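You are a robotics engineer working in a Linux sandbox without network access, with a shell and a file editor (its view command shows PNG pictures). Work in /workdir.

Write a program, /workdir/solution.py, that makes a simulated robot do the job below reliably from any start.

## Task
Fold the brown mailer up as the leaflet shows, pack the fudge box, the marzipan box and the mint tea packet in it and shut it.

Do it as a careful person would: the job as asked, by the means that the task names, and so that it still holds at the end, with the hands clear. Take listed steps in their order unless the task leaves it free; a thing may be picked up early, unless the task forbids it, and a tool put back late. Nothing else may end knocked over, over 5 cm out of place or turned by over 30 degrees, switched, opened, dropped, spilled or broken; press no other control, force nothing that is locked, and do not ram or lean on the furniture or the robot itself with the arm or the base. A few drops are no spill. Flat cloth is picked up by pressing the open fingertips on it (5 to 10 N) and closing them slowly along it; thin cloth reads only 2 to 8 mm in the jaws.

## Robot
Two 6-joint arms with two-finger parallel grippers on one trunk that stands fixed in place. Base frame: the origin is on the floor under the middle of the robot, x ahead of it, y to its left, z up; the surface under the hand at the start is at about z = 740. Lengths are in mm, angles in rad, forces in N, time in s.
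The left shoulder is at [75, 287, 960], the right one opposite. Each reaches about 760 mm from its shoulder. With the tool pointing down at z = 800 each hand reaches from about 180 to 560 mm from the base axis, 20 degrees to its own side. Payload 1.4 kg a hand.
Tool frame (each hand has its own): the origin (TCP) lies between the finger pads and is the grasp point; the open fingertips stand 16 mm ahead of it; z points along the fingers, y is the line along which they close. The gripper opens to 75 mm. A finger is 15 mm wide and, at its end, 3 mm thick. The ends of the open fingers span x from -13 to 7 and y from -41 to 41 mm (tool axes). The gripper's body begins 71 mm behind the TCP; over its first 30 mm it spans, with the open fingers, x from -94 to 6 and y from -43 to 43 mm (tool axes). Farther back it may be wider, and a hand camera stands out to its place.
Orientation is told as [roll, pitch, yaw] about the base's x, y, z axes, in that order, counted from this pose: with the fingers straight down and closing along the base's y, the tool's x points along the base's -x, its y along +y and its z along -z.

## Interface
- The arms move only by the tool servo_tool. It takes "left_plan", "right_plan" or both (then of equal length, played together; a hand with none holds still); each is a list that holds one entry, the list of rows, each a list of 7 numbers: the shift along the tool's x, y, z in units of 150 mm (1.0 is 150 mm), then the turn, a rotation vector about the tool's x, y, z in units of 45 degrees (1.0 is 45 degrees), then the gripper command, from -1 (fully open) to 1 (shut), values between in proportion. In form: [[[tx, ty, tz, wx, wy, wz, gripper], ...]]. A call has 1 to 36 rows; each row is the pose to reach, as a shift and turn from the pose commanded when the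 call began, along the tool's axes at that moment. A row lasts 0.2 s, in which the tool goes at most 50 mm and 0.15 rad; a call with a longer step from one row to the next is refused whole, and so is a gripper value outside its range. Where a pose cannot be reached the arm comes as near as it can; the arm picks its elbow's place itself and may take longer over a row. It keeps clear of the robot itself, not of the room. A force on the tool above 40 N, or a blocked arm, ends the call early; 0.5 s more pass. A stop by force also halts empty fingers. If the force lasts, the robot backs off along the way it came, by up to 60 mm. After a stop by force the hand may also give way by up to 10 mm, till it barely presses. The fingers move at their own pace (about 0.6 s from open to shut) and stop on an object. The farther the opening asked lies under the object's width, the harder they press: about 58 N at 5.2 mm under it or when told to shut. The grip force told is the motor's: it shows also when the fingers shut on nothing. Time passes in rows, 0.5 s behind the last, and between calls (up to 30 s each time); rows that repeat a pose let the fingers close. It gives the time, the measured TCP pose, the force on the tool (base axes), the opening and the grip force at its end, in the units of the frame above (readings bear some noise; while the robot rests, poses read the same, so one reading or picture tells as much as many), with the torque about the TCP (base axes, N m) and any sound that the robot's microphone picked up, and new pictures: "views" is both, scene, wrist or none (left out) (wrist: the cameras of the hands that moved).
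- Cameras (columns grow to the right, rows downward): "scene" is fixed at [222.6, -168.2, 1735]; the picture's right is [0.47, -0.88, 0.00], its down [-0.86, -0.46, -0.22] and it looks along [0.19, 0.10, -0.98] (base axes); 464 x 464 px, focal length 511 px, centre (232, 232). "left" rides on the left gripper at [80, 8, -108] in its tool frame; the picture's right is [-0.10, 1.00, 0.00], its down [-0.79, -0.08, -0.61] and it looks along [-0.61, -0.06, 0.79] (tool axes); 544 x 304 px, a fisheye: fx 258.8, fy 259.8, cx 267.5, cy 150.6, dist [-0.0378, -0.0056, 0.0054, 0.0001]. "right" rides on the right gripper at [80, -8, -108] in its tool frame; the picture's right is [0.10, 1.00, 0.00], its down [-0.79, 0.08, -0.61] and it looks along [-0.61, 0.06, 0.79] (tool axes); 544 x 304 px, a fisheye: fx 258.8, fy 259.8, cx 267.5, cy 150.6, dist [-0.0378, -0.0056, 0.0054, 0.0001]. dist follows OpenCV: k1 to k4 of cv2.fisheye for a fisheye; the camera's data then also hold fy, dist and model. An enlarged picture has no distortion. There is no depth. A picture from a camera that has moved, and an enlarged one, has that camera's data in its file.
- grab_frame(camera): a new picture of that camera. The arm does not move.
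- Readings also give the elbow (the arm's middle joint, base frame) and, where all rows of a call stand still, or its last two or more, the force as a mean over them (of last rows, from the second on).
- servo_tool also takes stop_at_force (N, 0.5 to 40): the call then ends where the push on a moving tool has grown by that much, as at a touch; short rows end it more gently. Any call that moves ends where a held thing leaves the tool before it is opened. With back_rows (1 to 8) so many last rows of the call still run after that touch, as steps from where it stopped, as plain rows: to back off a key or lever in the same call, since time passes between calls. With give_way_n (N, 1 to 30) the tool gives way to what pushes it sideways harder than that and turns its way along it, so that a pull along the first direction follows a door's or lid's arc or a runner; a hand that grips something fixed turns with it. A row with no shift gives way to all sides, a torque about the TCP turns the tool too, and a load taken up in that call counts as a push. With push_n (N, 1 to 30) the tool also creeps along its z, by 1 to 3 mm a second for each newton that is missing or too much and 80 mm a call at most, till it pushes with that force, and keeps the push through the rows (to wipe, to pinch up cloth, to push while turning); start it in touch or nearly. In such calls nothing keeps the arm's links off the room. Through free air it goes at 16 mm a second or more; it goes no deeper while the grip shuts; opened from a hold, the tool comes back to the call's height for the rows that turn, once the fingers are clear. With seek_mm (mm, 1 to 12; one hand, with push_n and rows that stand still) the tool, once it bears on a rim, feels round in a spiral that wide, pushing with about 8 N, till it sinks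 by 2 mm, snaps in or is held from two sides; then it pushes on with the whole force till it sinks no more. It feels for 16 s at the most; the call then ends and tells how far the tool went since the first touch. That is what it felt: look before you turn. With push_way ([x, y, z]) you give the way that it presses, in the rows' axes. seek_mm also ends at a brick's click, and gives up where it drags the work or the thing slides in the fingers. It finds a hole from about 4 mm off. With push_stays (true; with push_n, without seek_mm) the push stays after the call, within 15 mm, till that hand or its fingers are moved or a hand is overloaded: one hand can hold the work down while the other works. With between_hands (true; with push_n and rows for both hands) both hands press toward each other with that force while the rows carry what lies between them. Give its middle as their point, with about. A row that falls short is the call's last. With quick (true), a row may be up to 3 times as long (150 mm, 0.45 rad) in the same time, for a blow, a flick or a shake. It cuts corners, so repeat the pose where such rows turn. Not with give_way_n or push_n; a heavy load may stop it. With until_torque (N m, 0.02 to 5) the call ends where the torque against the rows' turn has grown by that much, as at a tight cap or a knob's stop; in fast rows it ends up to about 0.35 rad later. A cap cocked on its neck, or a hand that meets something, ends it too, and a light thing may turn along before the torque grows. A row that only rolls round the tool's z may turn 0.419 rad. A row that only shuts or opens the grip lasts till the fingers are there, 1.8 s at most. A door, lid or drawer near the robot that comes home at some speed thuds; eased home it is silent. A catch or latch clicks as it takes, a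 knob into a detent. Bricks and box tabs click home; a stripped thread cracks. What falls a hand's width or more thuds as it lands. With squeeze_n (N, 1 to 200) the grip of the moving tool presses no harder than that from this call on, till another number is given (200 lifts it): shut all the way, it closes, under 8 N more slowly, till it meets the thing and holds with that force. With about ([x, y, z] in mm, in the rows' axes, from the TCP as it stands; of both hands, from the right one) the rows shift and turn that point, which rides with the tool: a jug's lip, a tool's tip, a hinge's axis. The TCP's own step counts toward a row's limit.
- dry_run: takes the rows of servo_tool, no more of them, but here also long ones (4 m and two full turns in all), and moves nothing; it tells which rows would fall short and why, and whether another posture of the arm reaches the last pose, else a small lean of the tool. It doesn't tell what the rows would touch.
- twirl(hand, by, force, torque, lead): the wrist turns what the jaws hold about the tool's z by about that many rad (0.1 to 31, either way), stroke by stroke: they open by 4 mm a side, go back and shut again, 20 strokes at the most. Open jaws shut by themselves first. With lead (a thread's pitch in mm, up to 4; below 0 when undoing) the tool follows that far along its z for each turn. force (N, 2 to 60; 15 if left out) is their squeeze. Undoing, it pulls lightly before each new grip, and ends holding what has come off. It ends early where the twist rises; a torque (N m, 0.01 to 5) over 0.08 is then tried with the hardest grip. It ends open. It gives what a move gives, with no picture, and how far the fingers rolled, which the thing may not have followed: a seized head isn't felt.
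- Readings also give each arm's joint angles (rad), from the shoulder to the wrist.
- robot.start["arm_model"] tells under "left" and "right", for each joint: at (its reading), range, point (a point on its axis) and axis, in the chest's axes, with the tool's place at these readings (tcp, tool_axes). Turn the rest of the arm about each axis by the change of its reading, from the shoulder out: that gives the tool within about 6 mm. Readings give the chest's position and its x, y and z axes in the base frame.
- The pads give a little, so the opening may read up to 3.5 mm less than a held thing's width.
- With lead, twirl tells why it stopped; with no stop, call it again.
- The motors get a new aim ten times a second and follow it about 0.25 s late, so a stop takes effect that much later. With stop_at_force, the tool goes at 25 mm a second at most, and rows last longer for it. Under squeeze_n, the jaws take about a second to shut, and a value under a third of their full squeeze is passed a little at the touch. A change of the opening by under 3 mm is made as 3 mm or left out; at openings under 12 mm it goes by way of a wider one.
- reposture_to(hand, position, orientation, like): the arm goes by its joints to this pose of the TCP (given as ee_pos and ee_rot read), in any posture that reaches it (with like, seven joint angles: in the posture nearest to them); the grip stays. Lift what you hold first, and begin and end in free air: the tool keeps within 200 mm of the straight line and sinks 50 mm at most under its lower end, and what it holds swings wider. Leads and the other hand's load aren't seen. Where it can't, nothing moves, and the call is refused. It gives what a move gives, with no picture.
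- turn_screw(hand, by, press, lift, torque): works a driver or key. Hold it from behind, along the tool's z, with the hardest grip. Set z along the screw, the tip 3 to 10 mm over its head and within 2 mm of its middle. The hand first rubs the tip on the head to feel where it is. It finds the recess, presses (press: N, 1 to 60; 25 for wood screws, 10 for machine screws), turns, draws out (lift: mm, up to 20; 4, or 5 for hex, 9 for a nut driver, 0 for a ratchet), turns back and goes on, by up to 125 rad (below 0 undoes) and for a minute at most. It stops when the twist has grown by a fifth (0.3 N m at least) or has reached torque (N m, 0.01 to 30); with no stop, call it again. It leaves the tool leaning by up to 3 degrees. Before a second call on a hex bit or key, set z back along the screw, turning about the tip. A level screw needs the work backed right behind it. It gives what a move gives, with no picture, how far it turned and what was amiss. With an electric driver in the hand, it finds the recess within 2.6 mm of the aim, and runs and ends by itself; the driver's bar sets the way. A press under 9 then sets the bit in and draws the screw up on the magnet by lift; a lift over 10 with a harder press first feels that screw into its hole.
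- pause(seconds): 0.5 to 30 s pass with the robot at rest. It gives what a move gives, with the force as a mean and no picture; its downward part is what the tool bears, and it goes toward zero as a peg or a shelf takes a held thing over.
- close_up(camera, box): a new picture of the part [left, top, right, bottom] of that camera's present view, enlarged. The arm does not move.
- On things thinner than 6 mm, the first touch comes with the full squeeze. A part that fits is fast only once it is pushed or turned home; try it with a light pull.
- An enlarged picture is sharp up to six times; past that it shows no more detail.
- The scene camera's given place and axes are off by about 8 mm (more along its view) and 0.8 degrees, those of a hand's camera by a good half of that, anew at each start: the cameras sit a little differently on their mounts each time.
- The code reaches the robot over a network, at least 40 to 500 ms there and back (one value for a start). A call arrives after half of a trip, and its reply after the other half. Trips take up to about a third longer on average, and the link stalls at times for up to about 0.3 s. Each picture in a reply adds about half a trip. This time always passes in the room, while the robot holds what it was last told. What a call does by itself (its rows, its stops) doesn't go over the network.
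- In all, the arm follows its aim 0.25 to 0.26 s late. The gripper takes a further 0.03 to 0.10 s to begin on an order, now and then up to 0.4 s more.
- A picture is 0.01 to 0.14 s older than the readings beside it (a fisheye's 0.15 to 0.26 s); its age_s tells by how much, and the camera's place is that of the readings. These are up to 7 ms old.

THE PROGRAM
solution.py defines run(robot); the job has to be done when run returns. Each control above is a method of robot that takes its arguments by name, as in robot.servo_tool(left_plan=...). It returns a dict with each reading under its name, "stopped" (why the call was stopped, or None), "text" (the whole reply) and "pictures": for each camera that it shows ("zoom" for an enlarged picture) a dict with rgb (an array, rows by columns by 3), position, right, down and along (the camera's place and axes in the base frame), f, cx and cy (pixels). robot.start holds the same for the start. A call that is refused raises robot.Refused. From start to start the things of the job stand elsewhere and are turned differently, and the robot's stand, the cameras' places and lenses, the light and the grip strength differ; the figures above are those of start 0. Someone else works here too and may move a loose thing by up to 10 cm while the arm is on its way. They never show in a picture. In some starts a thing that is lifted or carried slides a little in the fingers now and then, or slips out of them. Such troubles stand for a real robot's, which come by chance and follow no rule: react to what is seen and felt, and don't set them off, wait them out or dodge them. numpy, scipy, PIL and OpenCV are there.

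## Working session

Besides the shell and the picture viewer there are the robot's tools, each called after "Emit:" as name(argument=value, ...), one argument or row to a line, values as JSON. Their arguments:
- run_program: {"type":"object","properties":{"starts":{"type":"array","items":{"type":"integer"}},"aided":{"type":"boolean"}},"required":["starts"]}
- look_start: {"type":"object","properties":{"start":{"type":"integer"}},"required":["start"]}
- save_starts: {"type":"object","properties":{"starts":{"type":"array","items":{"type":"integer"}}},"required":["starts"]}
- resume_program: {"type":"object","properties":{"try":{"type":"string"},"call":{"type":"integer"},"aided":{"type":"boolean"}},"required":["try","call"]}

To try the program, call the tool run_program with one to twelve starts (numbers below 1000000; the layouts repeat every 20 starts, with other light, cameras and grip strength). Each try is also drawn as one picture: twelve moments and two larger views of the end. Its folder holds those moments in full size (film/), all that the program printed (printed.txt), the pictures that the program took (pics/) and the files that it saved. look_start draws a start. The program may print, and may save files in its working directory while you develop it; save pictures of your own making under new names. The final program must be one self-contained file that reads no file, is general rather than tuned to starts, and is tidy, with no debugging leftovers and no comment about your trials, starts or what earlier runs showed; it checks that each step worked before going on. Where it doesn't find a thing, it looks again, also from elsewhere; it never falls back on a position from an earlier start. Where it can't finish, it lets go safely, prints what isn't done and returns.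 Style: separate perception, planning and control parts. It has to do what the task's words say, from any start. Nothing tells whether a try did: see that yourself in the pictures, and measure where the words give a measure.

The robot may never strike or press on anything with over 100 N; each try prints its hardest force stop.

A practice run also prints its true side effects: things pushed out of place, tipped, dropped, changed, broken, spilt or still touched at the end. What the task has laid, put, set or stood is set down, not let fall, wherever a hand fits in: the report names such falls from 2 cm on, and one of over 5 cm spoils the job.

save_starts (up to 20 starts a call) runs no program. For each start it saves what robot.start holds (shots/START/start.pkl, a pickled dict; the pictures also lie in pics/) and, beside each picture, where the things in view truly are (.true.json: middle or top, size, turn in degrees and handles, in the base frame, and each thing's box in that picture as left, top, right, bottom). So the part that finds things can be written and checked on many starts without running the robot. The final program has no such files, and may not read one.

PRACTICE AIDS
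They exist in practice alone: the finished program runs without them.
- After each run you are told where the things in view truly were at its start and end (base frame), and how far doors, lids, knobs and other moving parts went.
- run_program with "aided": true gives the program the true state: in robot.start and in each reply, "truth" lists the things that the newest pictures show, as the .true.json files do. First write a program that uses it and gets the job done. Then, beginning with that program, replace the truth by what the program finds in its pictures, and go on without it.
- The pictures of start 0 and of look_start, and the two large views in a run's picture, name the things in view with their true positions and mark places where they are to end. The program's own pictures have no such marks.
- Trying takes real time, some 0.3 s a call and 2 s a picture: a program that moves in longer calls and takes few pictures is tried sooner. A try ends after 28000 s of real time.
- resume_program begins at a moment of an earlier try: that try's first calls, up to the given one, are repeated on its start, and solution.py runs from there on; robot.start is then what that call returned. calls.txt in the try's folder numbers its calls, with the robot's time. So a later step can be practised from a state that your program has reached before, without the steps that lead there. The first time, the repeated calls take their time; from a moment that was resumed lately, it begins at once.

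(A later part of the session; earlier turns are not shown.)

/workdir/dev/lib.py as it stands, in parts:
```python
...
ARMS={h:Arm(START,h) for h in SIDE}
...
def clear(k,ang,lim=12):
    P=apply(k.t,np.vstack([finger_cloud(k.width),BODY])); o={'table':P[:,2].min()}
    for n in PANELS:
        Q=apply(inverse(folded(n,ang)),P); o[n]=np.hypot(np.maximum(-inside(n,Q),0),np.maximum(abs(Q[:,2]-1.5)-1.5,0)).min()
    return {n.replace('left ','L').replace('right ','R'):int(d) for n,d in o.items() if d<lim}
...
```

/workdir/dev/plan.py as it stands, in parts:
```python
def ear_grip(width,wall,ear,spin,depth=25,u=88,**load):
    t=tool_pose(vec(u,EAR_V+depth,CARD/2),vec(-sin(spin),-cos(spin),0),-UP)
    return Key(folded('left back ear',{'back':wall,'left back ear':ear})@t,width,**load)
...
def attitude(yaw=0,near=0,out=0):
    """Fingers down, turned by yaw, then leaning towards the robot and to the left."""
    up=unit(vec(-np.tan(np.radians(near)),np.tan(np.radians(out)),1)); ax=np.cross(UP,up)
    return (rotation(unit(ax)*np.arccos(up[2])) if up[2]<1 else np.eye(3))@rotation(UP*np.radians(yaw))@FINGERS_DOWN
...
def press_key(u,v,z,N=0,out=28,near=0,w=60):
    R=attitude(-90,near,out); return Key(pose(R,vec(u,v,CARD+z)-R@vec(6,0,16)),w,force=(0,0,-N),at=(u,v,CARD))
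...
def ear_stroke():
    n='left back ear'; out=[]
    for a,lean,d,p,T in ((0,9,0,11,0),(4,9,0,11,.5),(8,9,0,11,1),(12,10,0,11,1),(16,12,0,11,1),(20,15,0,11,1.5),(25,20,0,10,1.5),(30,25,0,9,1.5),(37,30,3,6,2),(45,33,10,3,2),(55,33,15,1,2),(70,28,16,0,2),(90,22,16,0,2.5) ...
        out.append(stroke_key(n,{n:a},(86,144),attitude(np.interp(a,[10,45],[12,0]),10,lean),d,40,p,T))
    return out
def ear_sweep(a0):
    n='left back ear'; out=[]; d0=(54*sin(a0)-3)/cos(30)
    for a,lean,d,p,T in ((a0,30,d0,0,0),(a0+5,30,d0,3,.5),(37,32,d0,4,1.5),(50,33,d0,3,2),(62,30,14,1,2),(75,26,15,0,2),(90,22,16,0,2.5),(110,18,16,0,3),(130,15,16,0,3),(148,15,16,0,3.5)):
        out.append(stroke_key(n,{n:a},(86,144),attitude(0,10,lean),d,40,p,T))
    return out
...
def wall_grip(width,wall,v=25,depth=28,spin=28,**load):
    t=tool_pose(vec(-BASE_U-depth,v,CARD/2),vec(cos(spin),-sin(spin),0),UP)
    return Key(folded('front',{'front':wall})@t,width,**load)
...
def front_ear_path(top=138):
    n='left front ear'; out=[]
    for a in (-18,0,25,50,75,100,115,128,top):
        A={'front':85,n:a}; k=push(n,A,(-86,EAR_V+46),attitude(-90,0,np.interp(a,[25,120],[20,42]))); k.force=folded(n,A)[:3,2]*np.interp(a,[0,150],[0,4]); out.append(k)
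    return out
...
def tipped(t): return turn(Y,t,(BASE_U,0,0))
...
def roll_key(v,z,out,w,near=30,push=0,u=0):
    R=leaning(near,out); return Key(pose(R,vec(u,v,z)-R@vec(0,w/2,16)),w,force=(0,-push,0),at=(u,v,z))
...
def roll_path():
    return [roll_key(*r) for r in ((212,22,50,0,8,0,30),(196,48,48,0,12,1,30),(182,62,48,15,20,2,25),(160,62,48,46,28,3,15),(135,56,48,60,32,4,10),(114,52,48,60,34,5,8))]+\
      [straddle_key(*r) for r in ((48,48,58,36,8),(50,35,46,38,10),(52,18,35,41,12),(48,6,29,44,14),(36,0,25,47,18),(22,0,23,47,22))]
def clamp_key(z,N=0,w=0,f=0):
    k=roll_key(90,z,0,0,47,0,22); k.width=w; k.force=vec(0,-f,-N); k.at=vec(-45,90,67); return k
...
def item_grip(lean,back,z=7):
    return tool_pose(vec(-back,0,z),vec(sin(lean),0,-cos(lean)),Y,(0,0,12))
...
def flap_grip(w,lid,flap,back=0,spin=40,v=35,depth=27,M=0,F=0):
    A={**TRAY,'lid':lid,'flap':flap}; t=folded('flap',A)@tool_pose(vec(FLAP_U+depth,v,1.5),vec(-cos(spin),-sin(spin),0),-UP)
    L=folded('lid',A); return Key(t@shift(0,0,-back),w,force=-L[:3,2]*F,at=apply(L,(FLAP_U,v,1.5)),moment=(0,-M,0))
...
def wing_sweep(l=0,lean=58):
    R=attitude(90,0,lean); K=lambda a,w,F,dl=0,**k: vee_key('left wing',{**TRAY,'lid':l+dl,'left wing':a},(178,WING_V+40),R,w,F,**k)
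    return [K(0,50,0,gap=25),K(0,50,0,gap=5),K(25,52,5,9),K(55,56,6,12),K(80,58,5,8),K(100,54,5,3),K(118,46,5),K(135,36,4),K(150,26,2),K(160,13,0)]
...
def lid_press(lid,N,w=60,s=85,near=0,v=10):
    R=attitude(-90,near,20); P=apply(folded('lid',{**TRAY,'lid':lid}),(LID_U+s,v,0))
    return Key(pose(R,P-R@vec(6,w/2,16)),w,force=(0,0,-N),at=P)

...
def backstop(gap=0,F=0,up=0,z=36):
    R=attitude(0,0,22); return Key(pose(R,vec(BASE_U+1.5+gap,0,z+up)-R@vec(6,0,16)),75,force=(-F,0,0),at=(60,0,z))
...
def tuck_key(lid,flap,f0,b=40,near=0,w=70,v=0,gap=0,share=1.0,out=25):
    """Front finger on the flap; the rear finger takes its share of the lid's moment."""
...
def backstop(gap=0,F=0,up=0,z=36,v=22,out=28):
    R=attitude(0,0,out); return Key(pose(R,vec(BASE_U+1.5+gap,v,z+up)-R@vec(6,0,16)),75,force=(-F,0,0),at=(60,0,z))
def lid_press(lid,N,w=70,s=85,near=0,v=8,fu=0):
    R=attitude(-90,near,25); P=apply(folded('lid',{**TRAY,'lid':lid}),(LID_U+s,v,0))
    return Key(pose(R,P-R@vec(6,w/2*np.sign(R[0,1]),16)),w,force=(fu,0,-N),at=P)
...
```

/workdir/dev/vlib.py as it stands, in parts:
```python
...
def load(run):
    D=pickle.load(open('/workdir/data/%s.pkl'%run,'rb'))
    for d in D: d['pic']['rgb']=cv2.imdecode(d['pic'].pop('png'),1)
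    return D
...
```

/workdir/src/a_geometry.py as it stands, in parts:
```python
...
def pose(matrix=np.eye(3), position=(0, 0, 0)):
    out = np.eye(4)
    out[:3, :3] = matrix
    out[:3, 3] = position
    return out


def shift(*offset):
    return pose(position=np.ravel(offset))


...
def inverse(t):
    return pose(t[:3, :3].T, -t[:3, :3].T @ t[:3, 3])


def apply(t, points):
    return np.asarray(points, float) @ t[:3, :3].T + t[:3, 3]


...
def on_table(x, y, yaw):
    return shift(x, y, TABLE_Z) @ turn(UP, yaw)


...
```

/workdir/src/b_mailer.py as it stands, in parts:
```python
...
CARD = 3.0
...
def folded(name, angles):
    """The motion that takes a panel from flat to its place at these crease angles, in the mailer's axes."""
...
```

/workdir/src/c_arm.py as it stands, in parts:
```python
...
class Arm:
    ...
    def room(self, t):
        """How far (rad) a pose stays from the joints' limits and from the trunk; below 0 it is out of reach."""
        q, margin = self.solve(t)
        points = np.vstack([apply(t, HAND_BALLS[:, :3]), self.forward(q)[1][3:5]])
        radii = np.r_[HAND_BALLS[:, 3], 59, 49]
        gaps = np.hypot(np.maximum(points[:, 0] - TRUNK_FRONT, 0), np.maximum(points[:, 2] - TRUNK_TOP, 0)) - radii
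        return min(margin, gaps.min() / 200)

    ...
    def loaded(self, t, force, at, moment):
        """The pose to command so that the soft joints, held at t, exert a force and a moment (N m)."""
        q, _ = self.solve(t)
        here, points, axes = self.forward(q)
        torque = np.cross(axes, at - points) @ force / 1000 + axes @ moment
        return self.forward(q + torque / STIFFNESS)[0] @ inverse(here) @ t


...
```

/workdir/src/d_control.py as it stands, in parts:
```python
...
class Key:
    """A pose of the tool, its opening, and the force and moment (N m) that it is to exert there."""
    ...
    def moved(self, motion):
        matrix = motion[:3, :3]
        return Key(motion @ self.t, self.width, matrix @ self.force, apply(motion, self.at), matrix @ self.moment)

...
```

View /workdir/tmp/a.png

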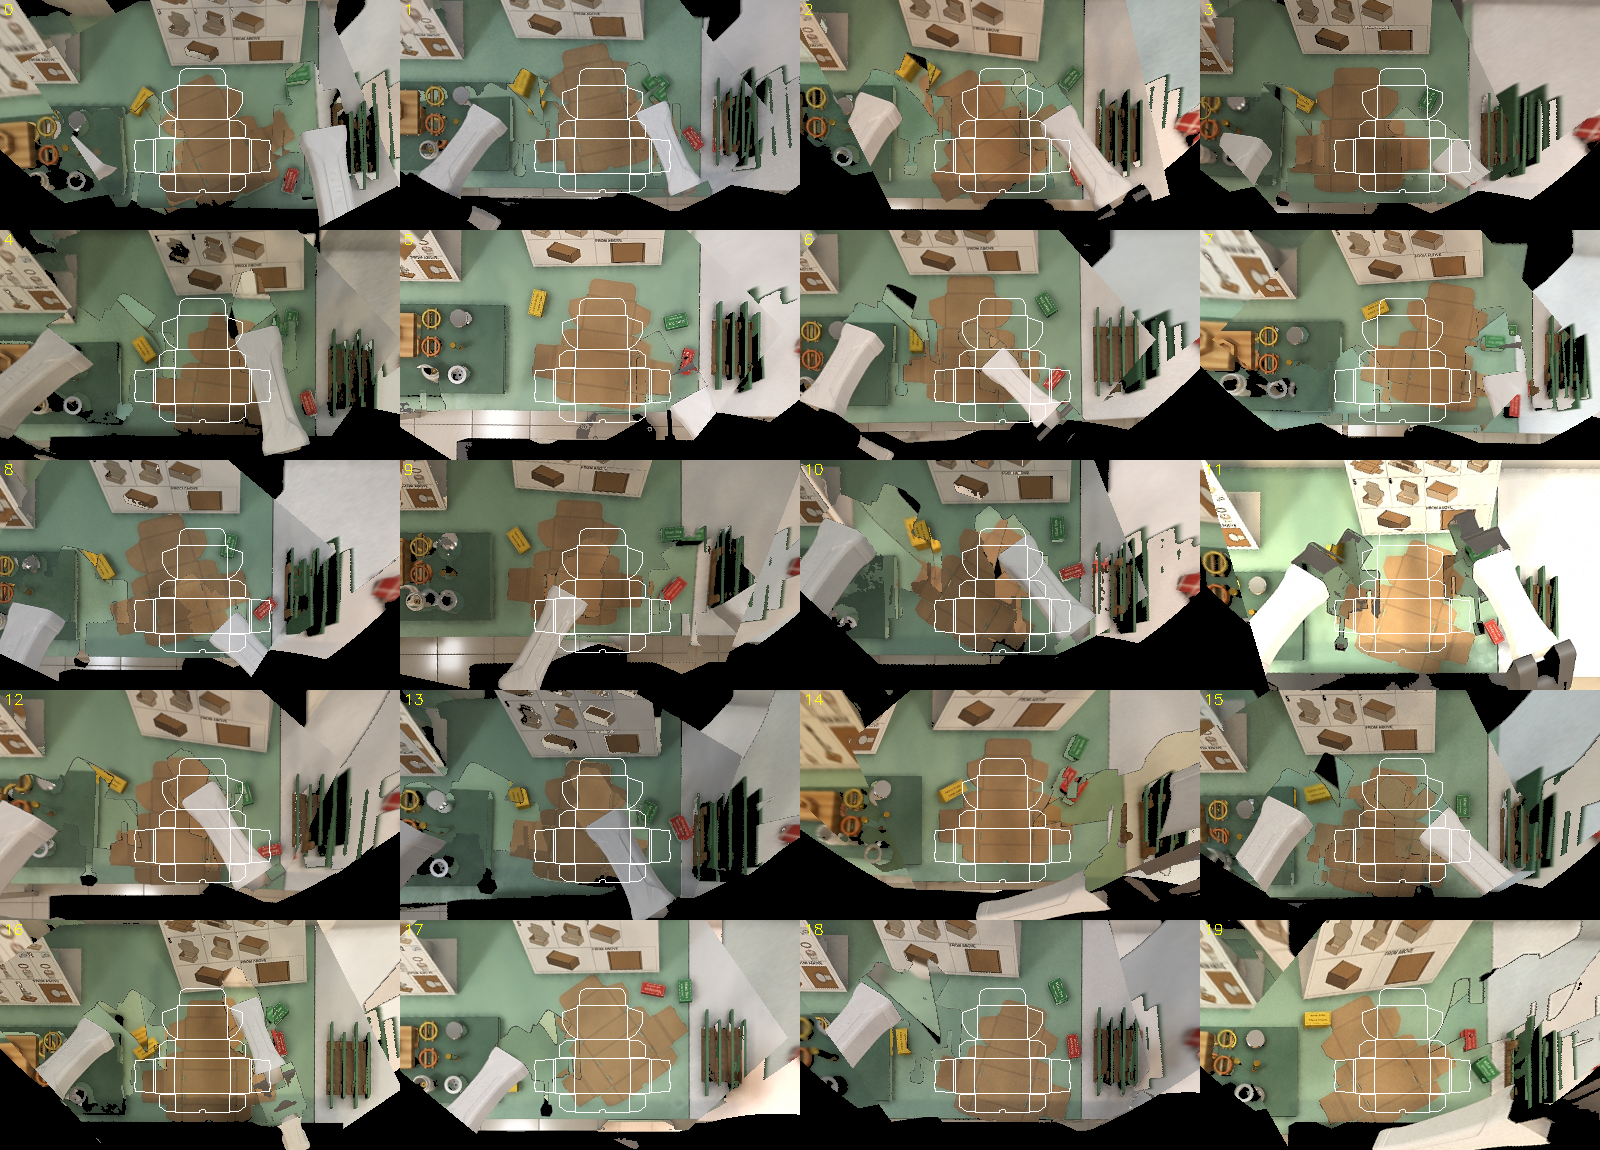

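```bash
cd /workdir; cat > tmp/r1.py <<'P'
exec(open('/workdir/dev/lib.py').read())
n='left back ear'
def mg(keys,x,y,r=0):
    # left convention, left hand; mirrored use is y -> -y
    m=9
    for k in keys:
        k=k.moved(on_table(x,y,r)); a=ARMS['left']; m=min(m,a.room(a.loaded(k.t,k.force,k.at,k.moment)))
    return m
H=inverse(folded(n,{'back':0,n:87}))@ear_grip(0,0,87,8,33,78).t
H2=inverse(folded(n,{'back':44,n:87}))@ear_grip(0,44,87,44,33,87).t
G=lambda tilt,a,back=0: Key(tipped(tilt)@wall_grip(0,a,35,32,20).t@shift(0,0,-back),0)
J={'press':[press_key(75,60,0,25)],'lift':ear_stroke()[:9],'sweep':ear_sweep(18),
'back':[Key(folded(n,{'back':t,n:88})@H,0) for t in (0,36,60)],
'tipb':[Key(pose(attitude(0,22,0),apply(folded('back',{'back':t}),(160,40,CARD))),0) for t in (44,6)],
'take':[G(44,0),G(44,0,60),G(29,25),G(15,48),G(3,72),G(2,100)],'over':[G(2,118),G(0,130),G(0,143)],
'holdf':[wall_grip(0,85,force=(0,0,-25))],'fear':front_ear_path(146),
'holdb':[Key(folded(n,{'back':t,n:88})@H2,0) for t in (44,65,84)],
'roll':[roll_key(245,22,50,0,8,0,30)]+roll_path()+[clamp_key(12,22)],
'pack':[Key(shift(2,v,3+z)@item_grip(18,18),0) for v in (-48,48) for z in (0,90)],
'tray':[wall_grip(0,90,35,force=(0,0,-18))],
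'flap':[flap_grip(0,0,0,50),flap_grip(0,0,0),flap_grip(0,-18,70),flap_grip(0,-30,100),flap_grip(0,12,54)],
'wing':wing_sweep(),'tuck':[tuck_key(l,f,54,40,nr,v=8,share=0) for l,f,nr in((2,58,0),(30,72,0),(53,98,5),(66,103,5))]+[lid_press(90,12,s=95,near=-5)],'stop':[backstop(3)]}
ys=range(-160,161,40); print('      ',*['%9d'%y for y in ys])
for k,keys in J.items():
    o=[]
    for y in ys:
        ok=[x for x in range(260,461,10) if mg(keys,x,y)>0.0]
        o.append('%d..%d'%(ok[0],ok[-1]) if ok else '-')
    print('%6s'%k,*['%9s'%s for s in o])
P
python3 tmp/r1.py
```

```text
            -160      -120       -80       -40         0        40        80       120       160
 press  260..400  260..430  260..460  260..460  260..460  260..460  260..460  260..460  260..460
  lift  260..410  260..430  260..450  260..460  260..460  260..460  260..460  260..460  260..460
 sweep  260..360  260..390  260..420  260..440  260..460  260..460  260..460  260..460  260..460
  back         -  310..320  310..350  310..370  310..390  310..400  310..410  310..420  310..420
  tipb  260..270  260..320  260..350  260..380  260..410  260..430  260..450  260..460  260..460
  take  350..420  350..460  350..460  350..460  350..460  350..460  350..460  350..460  350..460
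  over         -  260..280  260..300  260..310  260..320  260..330  260..330  260..330  260..330
 holdf  320..460  320..460  320..460  320..460  320..460  320..460  320..460  320..460  320..460
  fear  320..460  320..460  320..460  320..460  320..460  320..460  320..460  320..460  320..460
 holdb  310..330  310..370  310..400  310..420  310..440  310..450  310..460  310..460  310..460
  roll  350..460  350..460  350..460  350..460  360..460  360..460  360..460  360..460  360..440
  pack         -  320..320  320..390  320..450  320..460  320..460  320..460  320..460  320..460
  tray  300..460  300..460  300..460  300..460  300..460  300..460  300..460  300..460  300..460
  flap  260..390  260..410  260..430  260..440  260..450  260..460  320..450  350..440  350..410
  wing         -         -         -  440..460  300..460  260..460  260..450  260..430  260..390
  tuck         -  300..320  300..360  300..390  300..420  300..440  300..450  300..460  300..460
  stop  260..370  260..400  260..420  260..440  260..450  260..460  260..460  260..460  260..460
```

```bash
cd /workdir; cat > tmp/r2.py <<'P'
exec(open('/workdir/tmp/r1.py').read().split("J={")[0])
J={}
for sp in (20,28,35,42):
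  for v in (35,):
    G=lambda tilt,a,back=0: Key(tipped(tilt)@wall_grip(0,a,v,32,sp).t@shift(0,0,-back),0)
    J['take%d'%sp]=[G(44,0),G(44,0,60),G(29,25),G(15,48),G(3,72),G(2,100)]; J['over%d'%sp]=[G(2,118),G(0,130),G(0,143)]
    print(sp,clear(G(44,0),{}), low([G(44,0),G(0,143)]),clear(G(0,143),{'back':44,'left back ear':87,'right back ear':87,'front':143}))
ys=range(-40,161,40); print('      ',*['%9d'%y for y in ys])
for k,keys in J.items():
    o=[]
    for y in ys:
        ok=[x for x in range(260,461,10) if mg(keys,x,y)>0.0]
        o.append('%d..%d'%(ok[0],ok[-1]) if ok else '-')
    print('%6s'%k,*['%9s'%s for s in o])
P
python3 tmp/r2.py; grep -il leaflet runs/*/*.txt | head -3
```

```text
20 {} [118, 30] {'Lback ear': 5}
28 {} [116, 28] {'Lback ear': 0}
35 {} [114, 25] {'Lback ear': 0}
42 {} [102, 13] {'Lfront ear': 11, 'Lback ear': 0, 'Linner': 10}
             -40         0        40        80       120       160
take20  350..460  350..460  350..460  350..460  350..460  350..460
over20  260..310  260..320  260..330  260..330  260..330  260..330
take28  350..460  350..460  350..460  350..460  350..460  370..460
over28  260..340  260..350  260..350  260..350  260..340  260..340
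take35  350..460  350..460  350..460  350..460  370..460  380..460
over35  260..370  260..370  260..370  260..360  260..360  260..350
take42  350..460  350..460  360..460  380..460  380..460  380..460
over42  260..400  260..390  260..390  260..380  260..370  260..350
```

```bash
cd /workdir; cat > tmp/r2.py <<'P'
exec(open('/workdir/tmp/r1.py').read().split("J={")[0])
G=lambda tilt,a,back=0,sp=20,d=32: Key(tipped(tilt)@wall_grip(0,a,35,d,sp).t@shift(0,0,-back),0)
for name,k in dict(a=G(44,0),b=G(44,0,35),c=G(44,0,60),c50=G(50,0,45),c38=G(38,0,45),d=G(29,25),d2=G(38,25),e=G(15,48),e2=G(25,48),f=G(3,72),g=G(2,100)).items():
    print(name,[[x for x in range(260,461,5) if mg([k],x,y,r)>0][0] for y in (0,60) for r in (0,-10,-20)])
P
python3 tmp/r2.py
```

```text
a [340, 335, 325, 340, 335, 325]
b [335, 325, 310, 335, 325, 310]
c [320, 310, 290, 320, 310, 290]
c50 [290, 280, 265, 290, 280, 265]
c38 [390, 375, 360, 390, 375, 370]
d [350, 340, 330, 350, 340, 330]
d2 [285, 280, 270, 285, 280, 270]
e [350, 340, 330, 350, 340, 330]
e2 [295, 290, 280, 295, 290, 280]
f [330, 320, 310, 330, 320, 310]
g [265, 260, 260, 265, 260, 260]
```

```bash
cd /workdir; python3 - <<'P'
import pickle,glob
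for run in ('051','068','074','081'):
    s,rec=pickle.load(open(glob.glob('runs/%s_*/rec.pkl'%run)[0],'rb'))
    print(run,' '.join('%s%.1f'%(h[0],r[h+'_width'])+('!' if r['stopped'] else '') for r in rec for h in('left','right') if r[h+'_width']<13 and (h in r.get('pictures',{}) or r['stopped']))[:700])
    for r in rec:
        if r['stopped']: print('  ',r['stopped'][:200])
P
./lg 068 130 | tail -32
```

```text
051 l2.0 l2.0 l2.0 l2.0 l2.0 l2.0 l2.0 l2.0
   stopped in row 9 (right hand): the force on the tool passed its limit at 54 N (the readings are from after the stop) (hand on the other arm); the commanded pose is now the measured one
068 l0.0 l2.3 l2.3 l2.3 l2.3 r2.3 r2.3 l0.0 l0.0 l0.0 l2.3 l2.3 r0.0 r0.0 r0.0 l2.0 l2.0 l2.3 l2.0 l2.0 l2.0 r0.0 l2.3 l2.3
074 r9.0 l2.3 r9.0 r8.6 r8.6 l0.0 r9.0 l8.6 l9.0 l9.4 l9.4 l8.6 l8.6 r8.6
081 r9.0 r8.6 r8.6 l2.0 l2.0 l2.0 l8.6 l8.6 l9.0! r12.9! l9.0 r12.9
   stopped in row 13 (right hand): the held thing left the tool; the commanded pose is now the measured one
102 L[-75 49 76] r1 F[0 0 2] w36/0 M[363 28 741]-8 t0
103 L[-67 25 28] r1 F[-3 3 2] w36/0 M[363 28 741]-8 t0
104 L[-65 23 28] r1 F[0 1 1] w2/52 M[361 27 742]-9 t0
105 L[-68 28 24] r7 F[-3 2 23] w2/53 M[361 27 742]-9 t0 front=85
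106 R[-89 -129 29] r1 F[0 -2 3] w0/41 M[361 27 742]-9 t0
107 R[-19 -88 35] r2 F[-2 -1 3] w0/40 M[361 27 742]-9 t0 Rfe=104
108 R[-33 -58 34] r1 F[-1 -2 3] w0/40 M[361 27 742]-9 t0 Rfe=145
109 R[-14 -124 106] r0 F[0 1 -4] w0/40 M[361 27 742]-9 t0 Rfe=84
110 L[-78 85 139] r1 F[0 -1 -3] w36/0 M[361 26 741]-9 t0 front=82
111 R[-13 -432 243] r1 F[-4 1 -3] w75/0 M[361 26 741]-9 t0
112 L[-79 85 139] r1 F[0 -1 -3] w36/0 R[-13 -432 244] r1 F[-5 1 -3] w75/0 M[361 26 741]-9 t0
113 L[72 93 93] r1 F[-9 2 0] w30/0 M[361 26 741]-9 t0
114 L[60 91 43] r1 F[3 0 0] w30/0 M[361 26 741]-9 t0
115 L[60 91 43] r1 F[5 -1 2] w2/52 M[361 26 742]-9 t0
116 L[27 89 26] r9 F[0 -1 16] w2/52 Lbe=90 M[360 27 742]-9 t0 back=84
117 L[18 90 19] r12 F[2 -1 20] w2/23 M[360 27 741]-9 t0 back=92
118 L[18 90 19] r12 F[-1 1 16] w2/52 M[360 27 741]-9 t0
119 L[19 89 19] r12 F[-1 0 17] w2/52 R[-12 -432 244] r1 F[-3 0 -1] w75/0 M[360 27 741]-9 t0
120 R[26 -246 21] r1 F[1 -2 3] w0/40 M[360 27 741]-9 t0
121 L[23 95 22] r11 F[-4 0 21] w2/52 Lout=8 M[360 28 754]-9 t8 back=87
122 R[28 -210 23] r1 F[0 -1 -1] w0/40 M[360 28 754]-9 t8
123 L[23 88 22] r10 F[-4 4 22] w2/52 Lout=1 M[360 27 742]-9 t0 Rin=5 Rout=11 Rtop=6
124 R[-1 -88 78] r2 F[-3 -5 4] w60/0 Lbe=91 M[358 29 742]-11 t0 Rbe=90 Rfe=90 Rin=13 Rout=90 Rtop=24
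125 R[-3 -77 66] r3 F[0 -2 3] w57/0 M[358 29 741]-11 t0 Rtop=47
126 R[-4 -80 57] r5 F[2 0 0] w46/2 M[358 29 741]-11 t0 Rin=18 Rtop=65
127 R[-9 -83 50] r6 F[1 -1 4] w36/2 M[358 29 741]-11 t0 Rin=41 Rtop=75
128 R[-9 -80 44] r1 F[-1 -5 6] w29/1 M[358 29 741]-11 t0 Rin=51 Rtop=84
129 R[-8 -79 35] r10 F[-5 -14 9] w24/6 M[358 29 741]-11 t0 Rin=64 Rtop=90
130 R[0 -68 34] r20 F[-10 -16 25] w18/20 Lbe=94 M[366 40 741]-11 t0 Rbe=94 Rin=76 Rtop=87
131 R[2 -80 30] r3 F[-9 -2 27] w15/52 M[366 40 741]-11 t0 Rbe=90 Rfe=90 Rin=87 Rtop=80
132 M[366 40 741]-11 t0
133 L[29 97 22] r12 F[3 7 15] w2/52 R[2 -80 30] r3 F[-9 -3 27] w15/49 M[366 40 741]-11 t0
```

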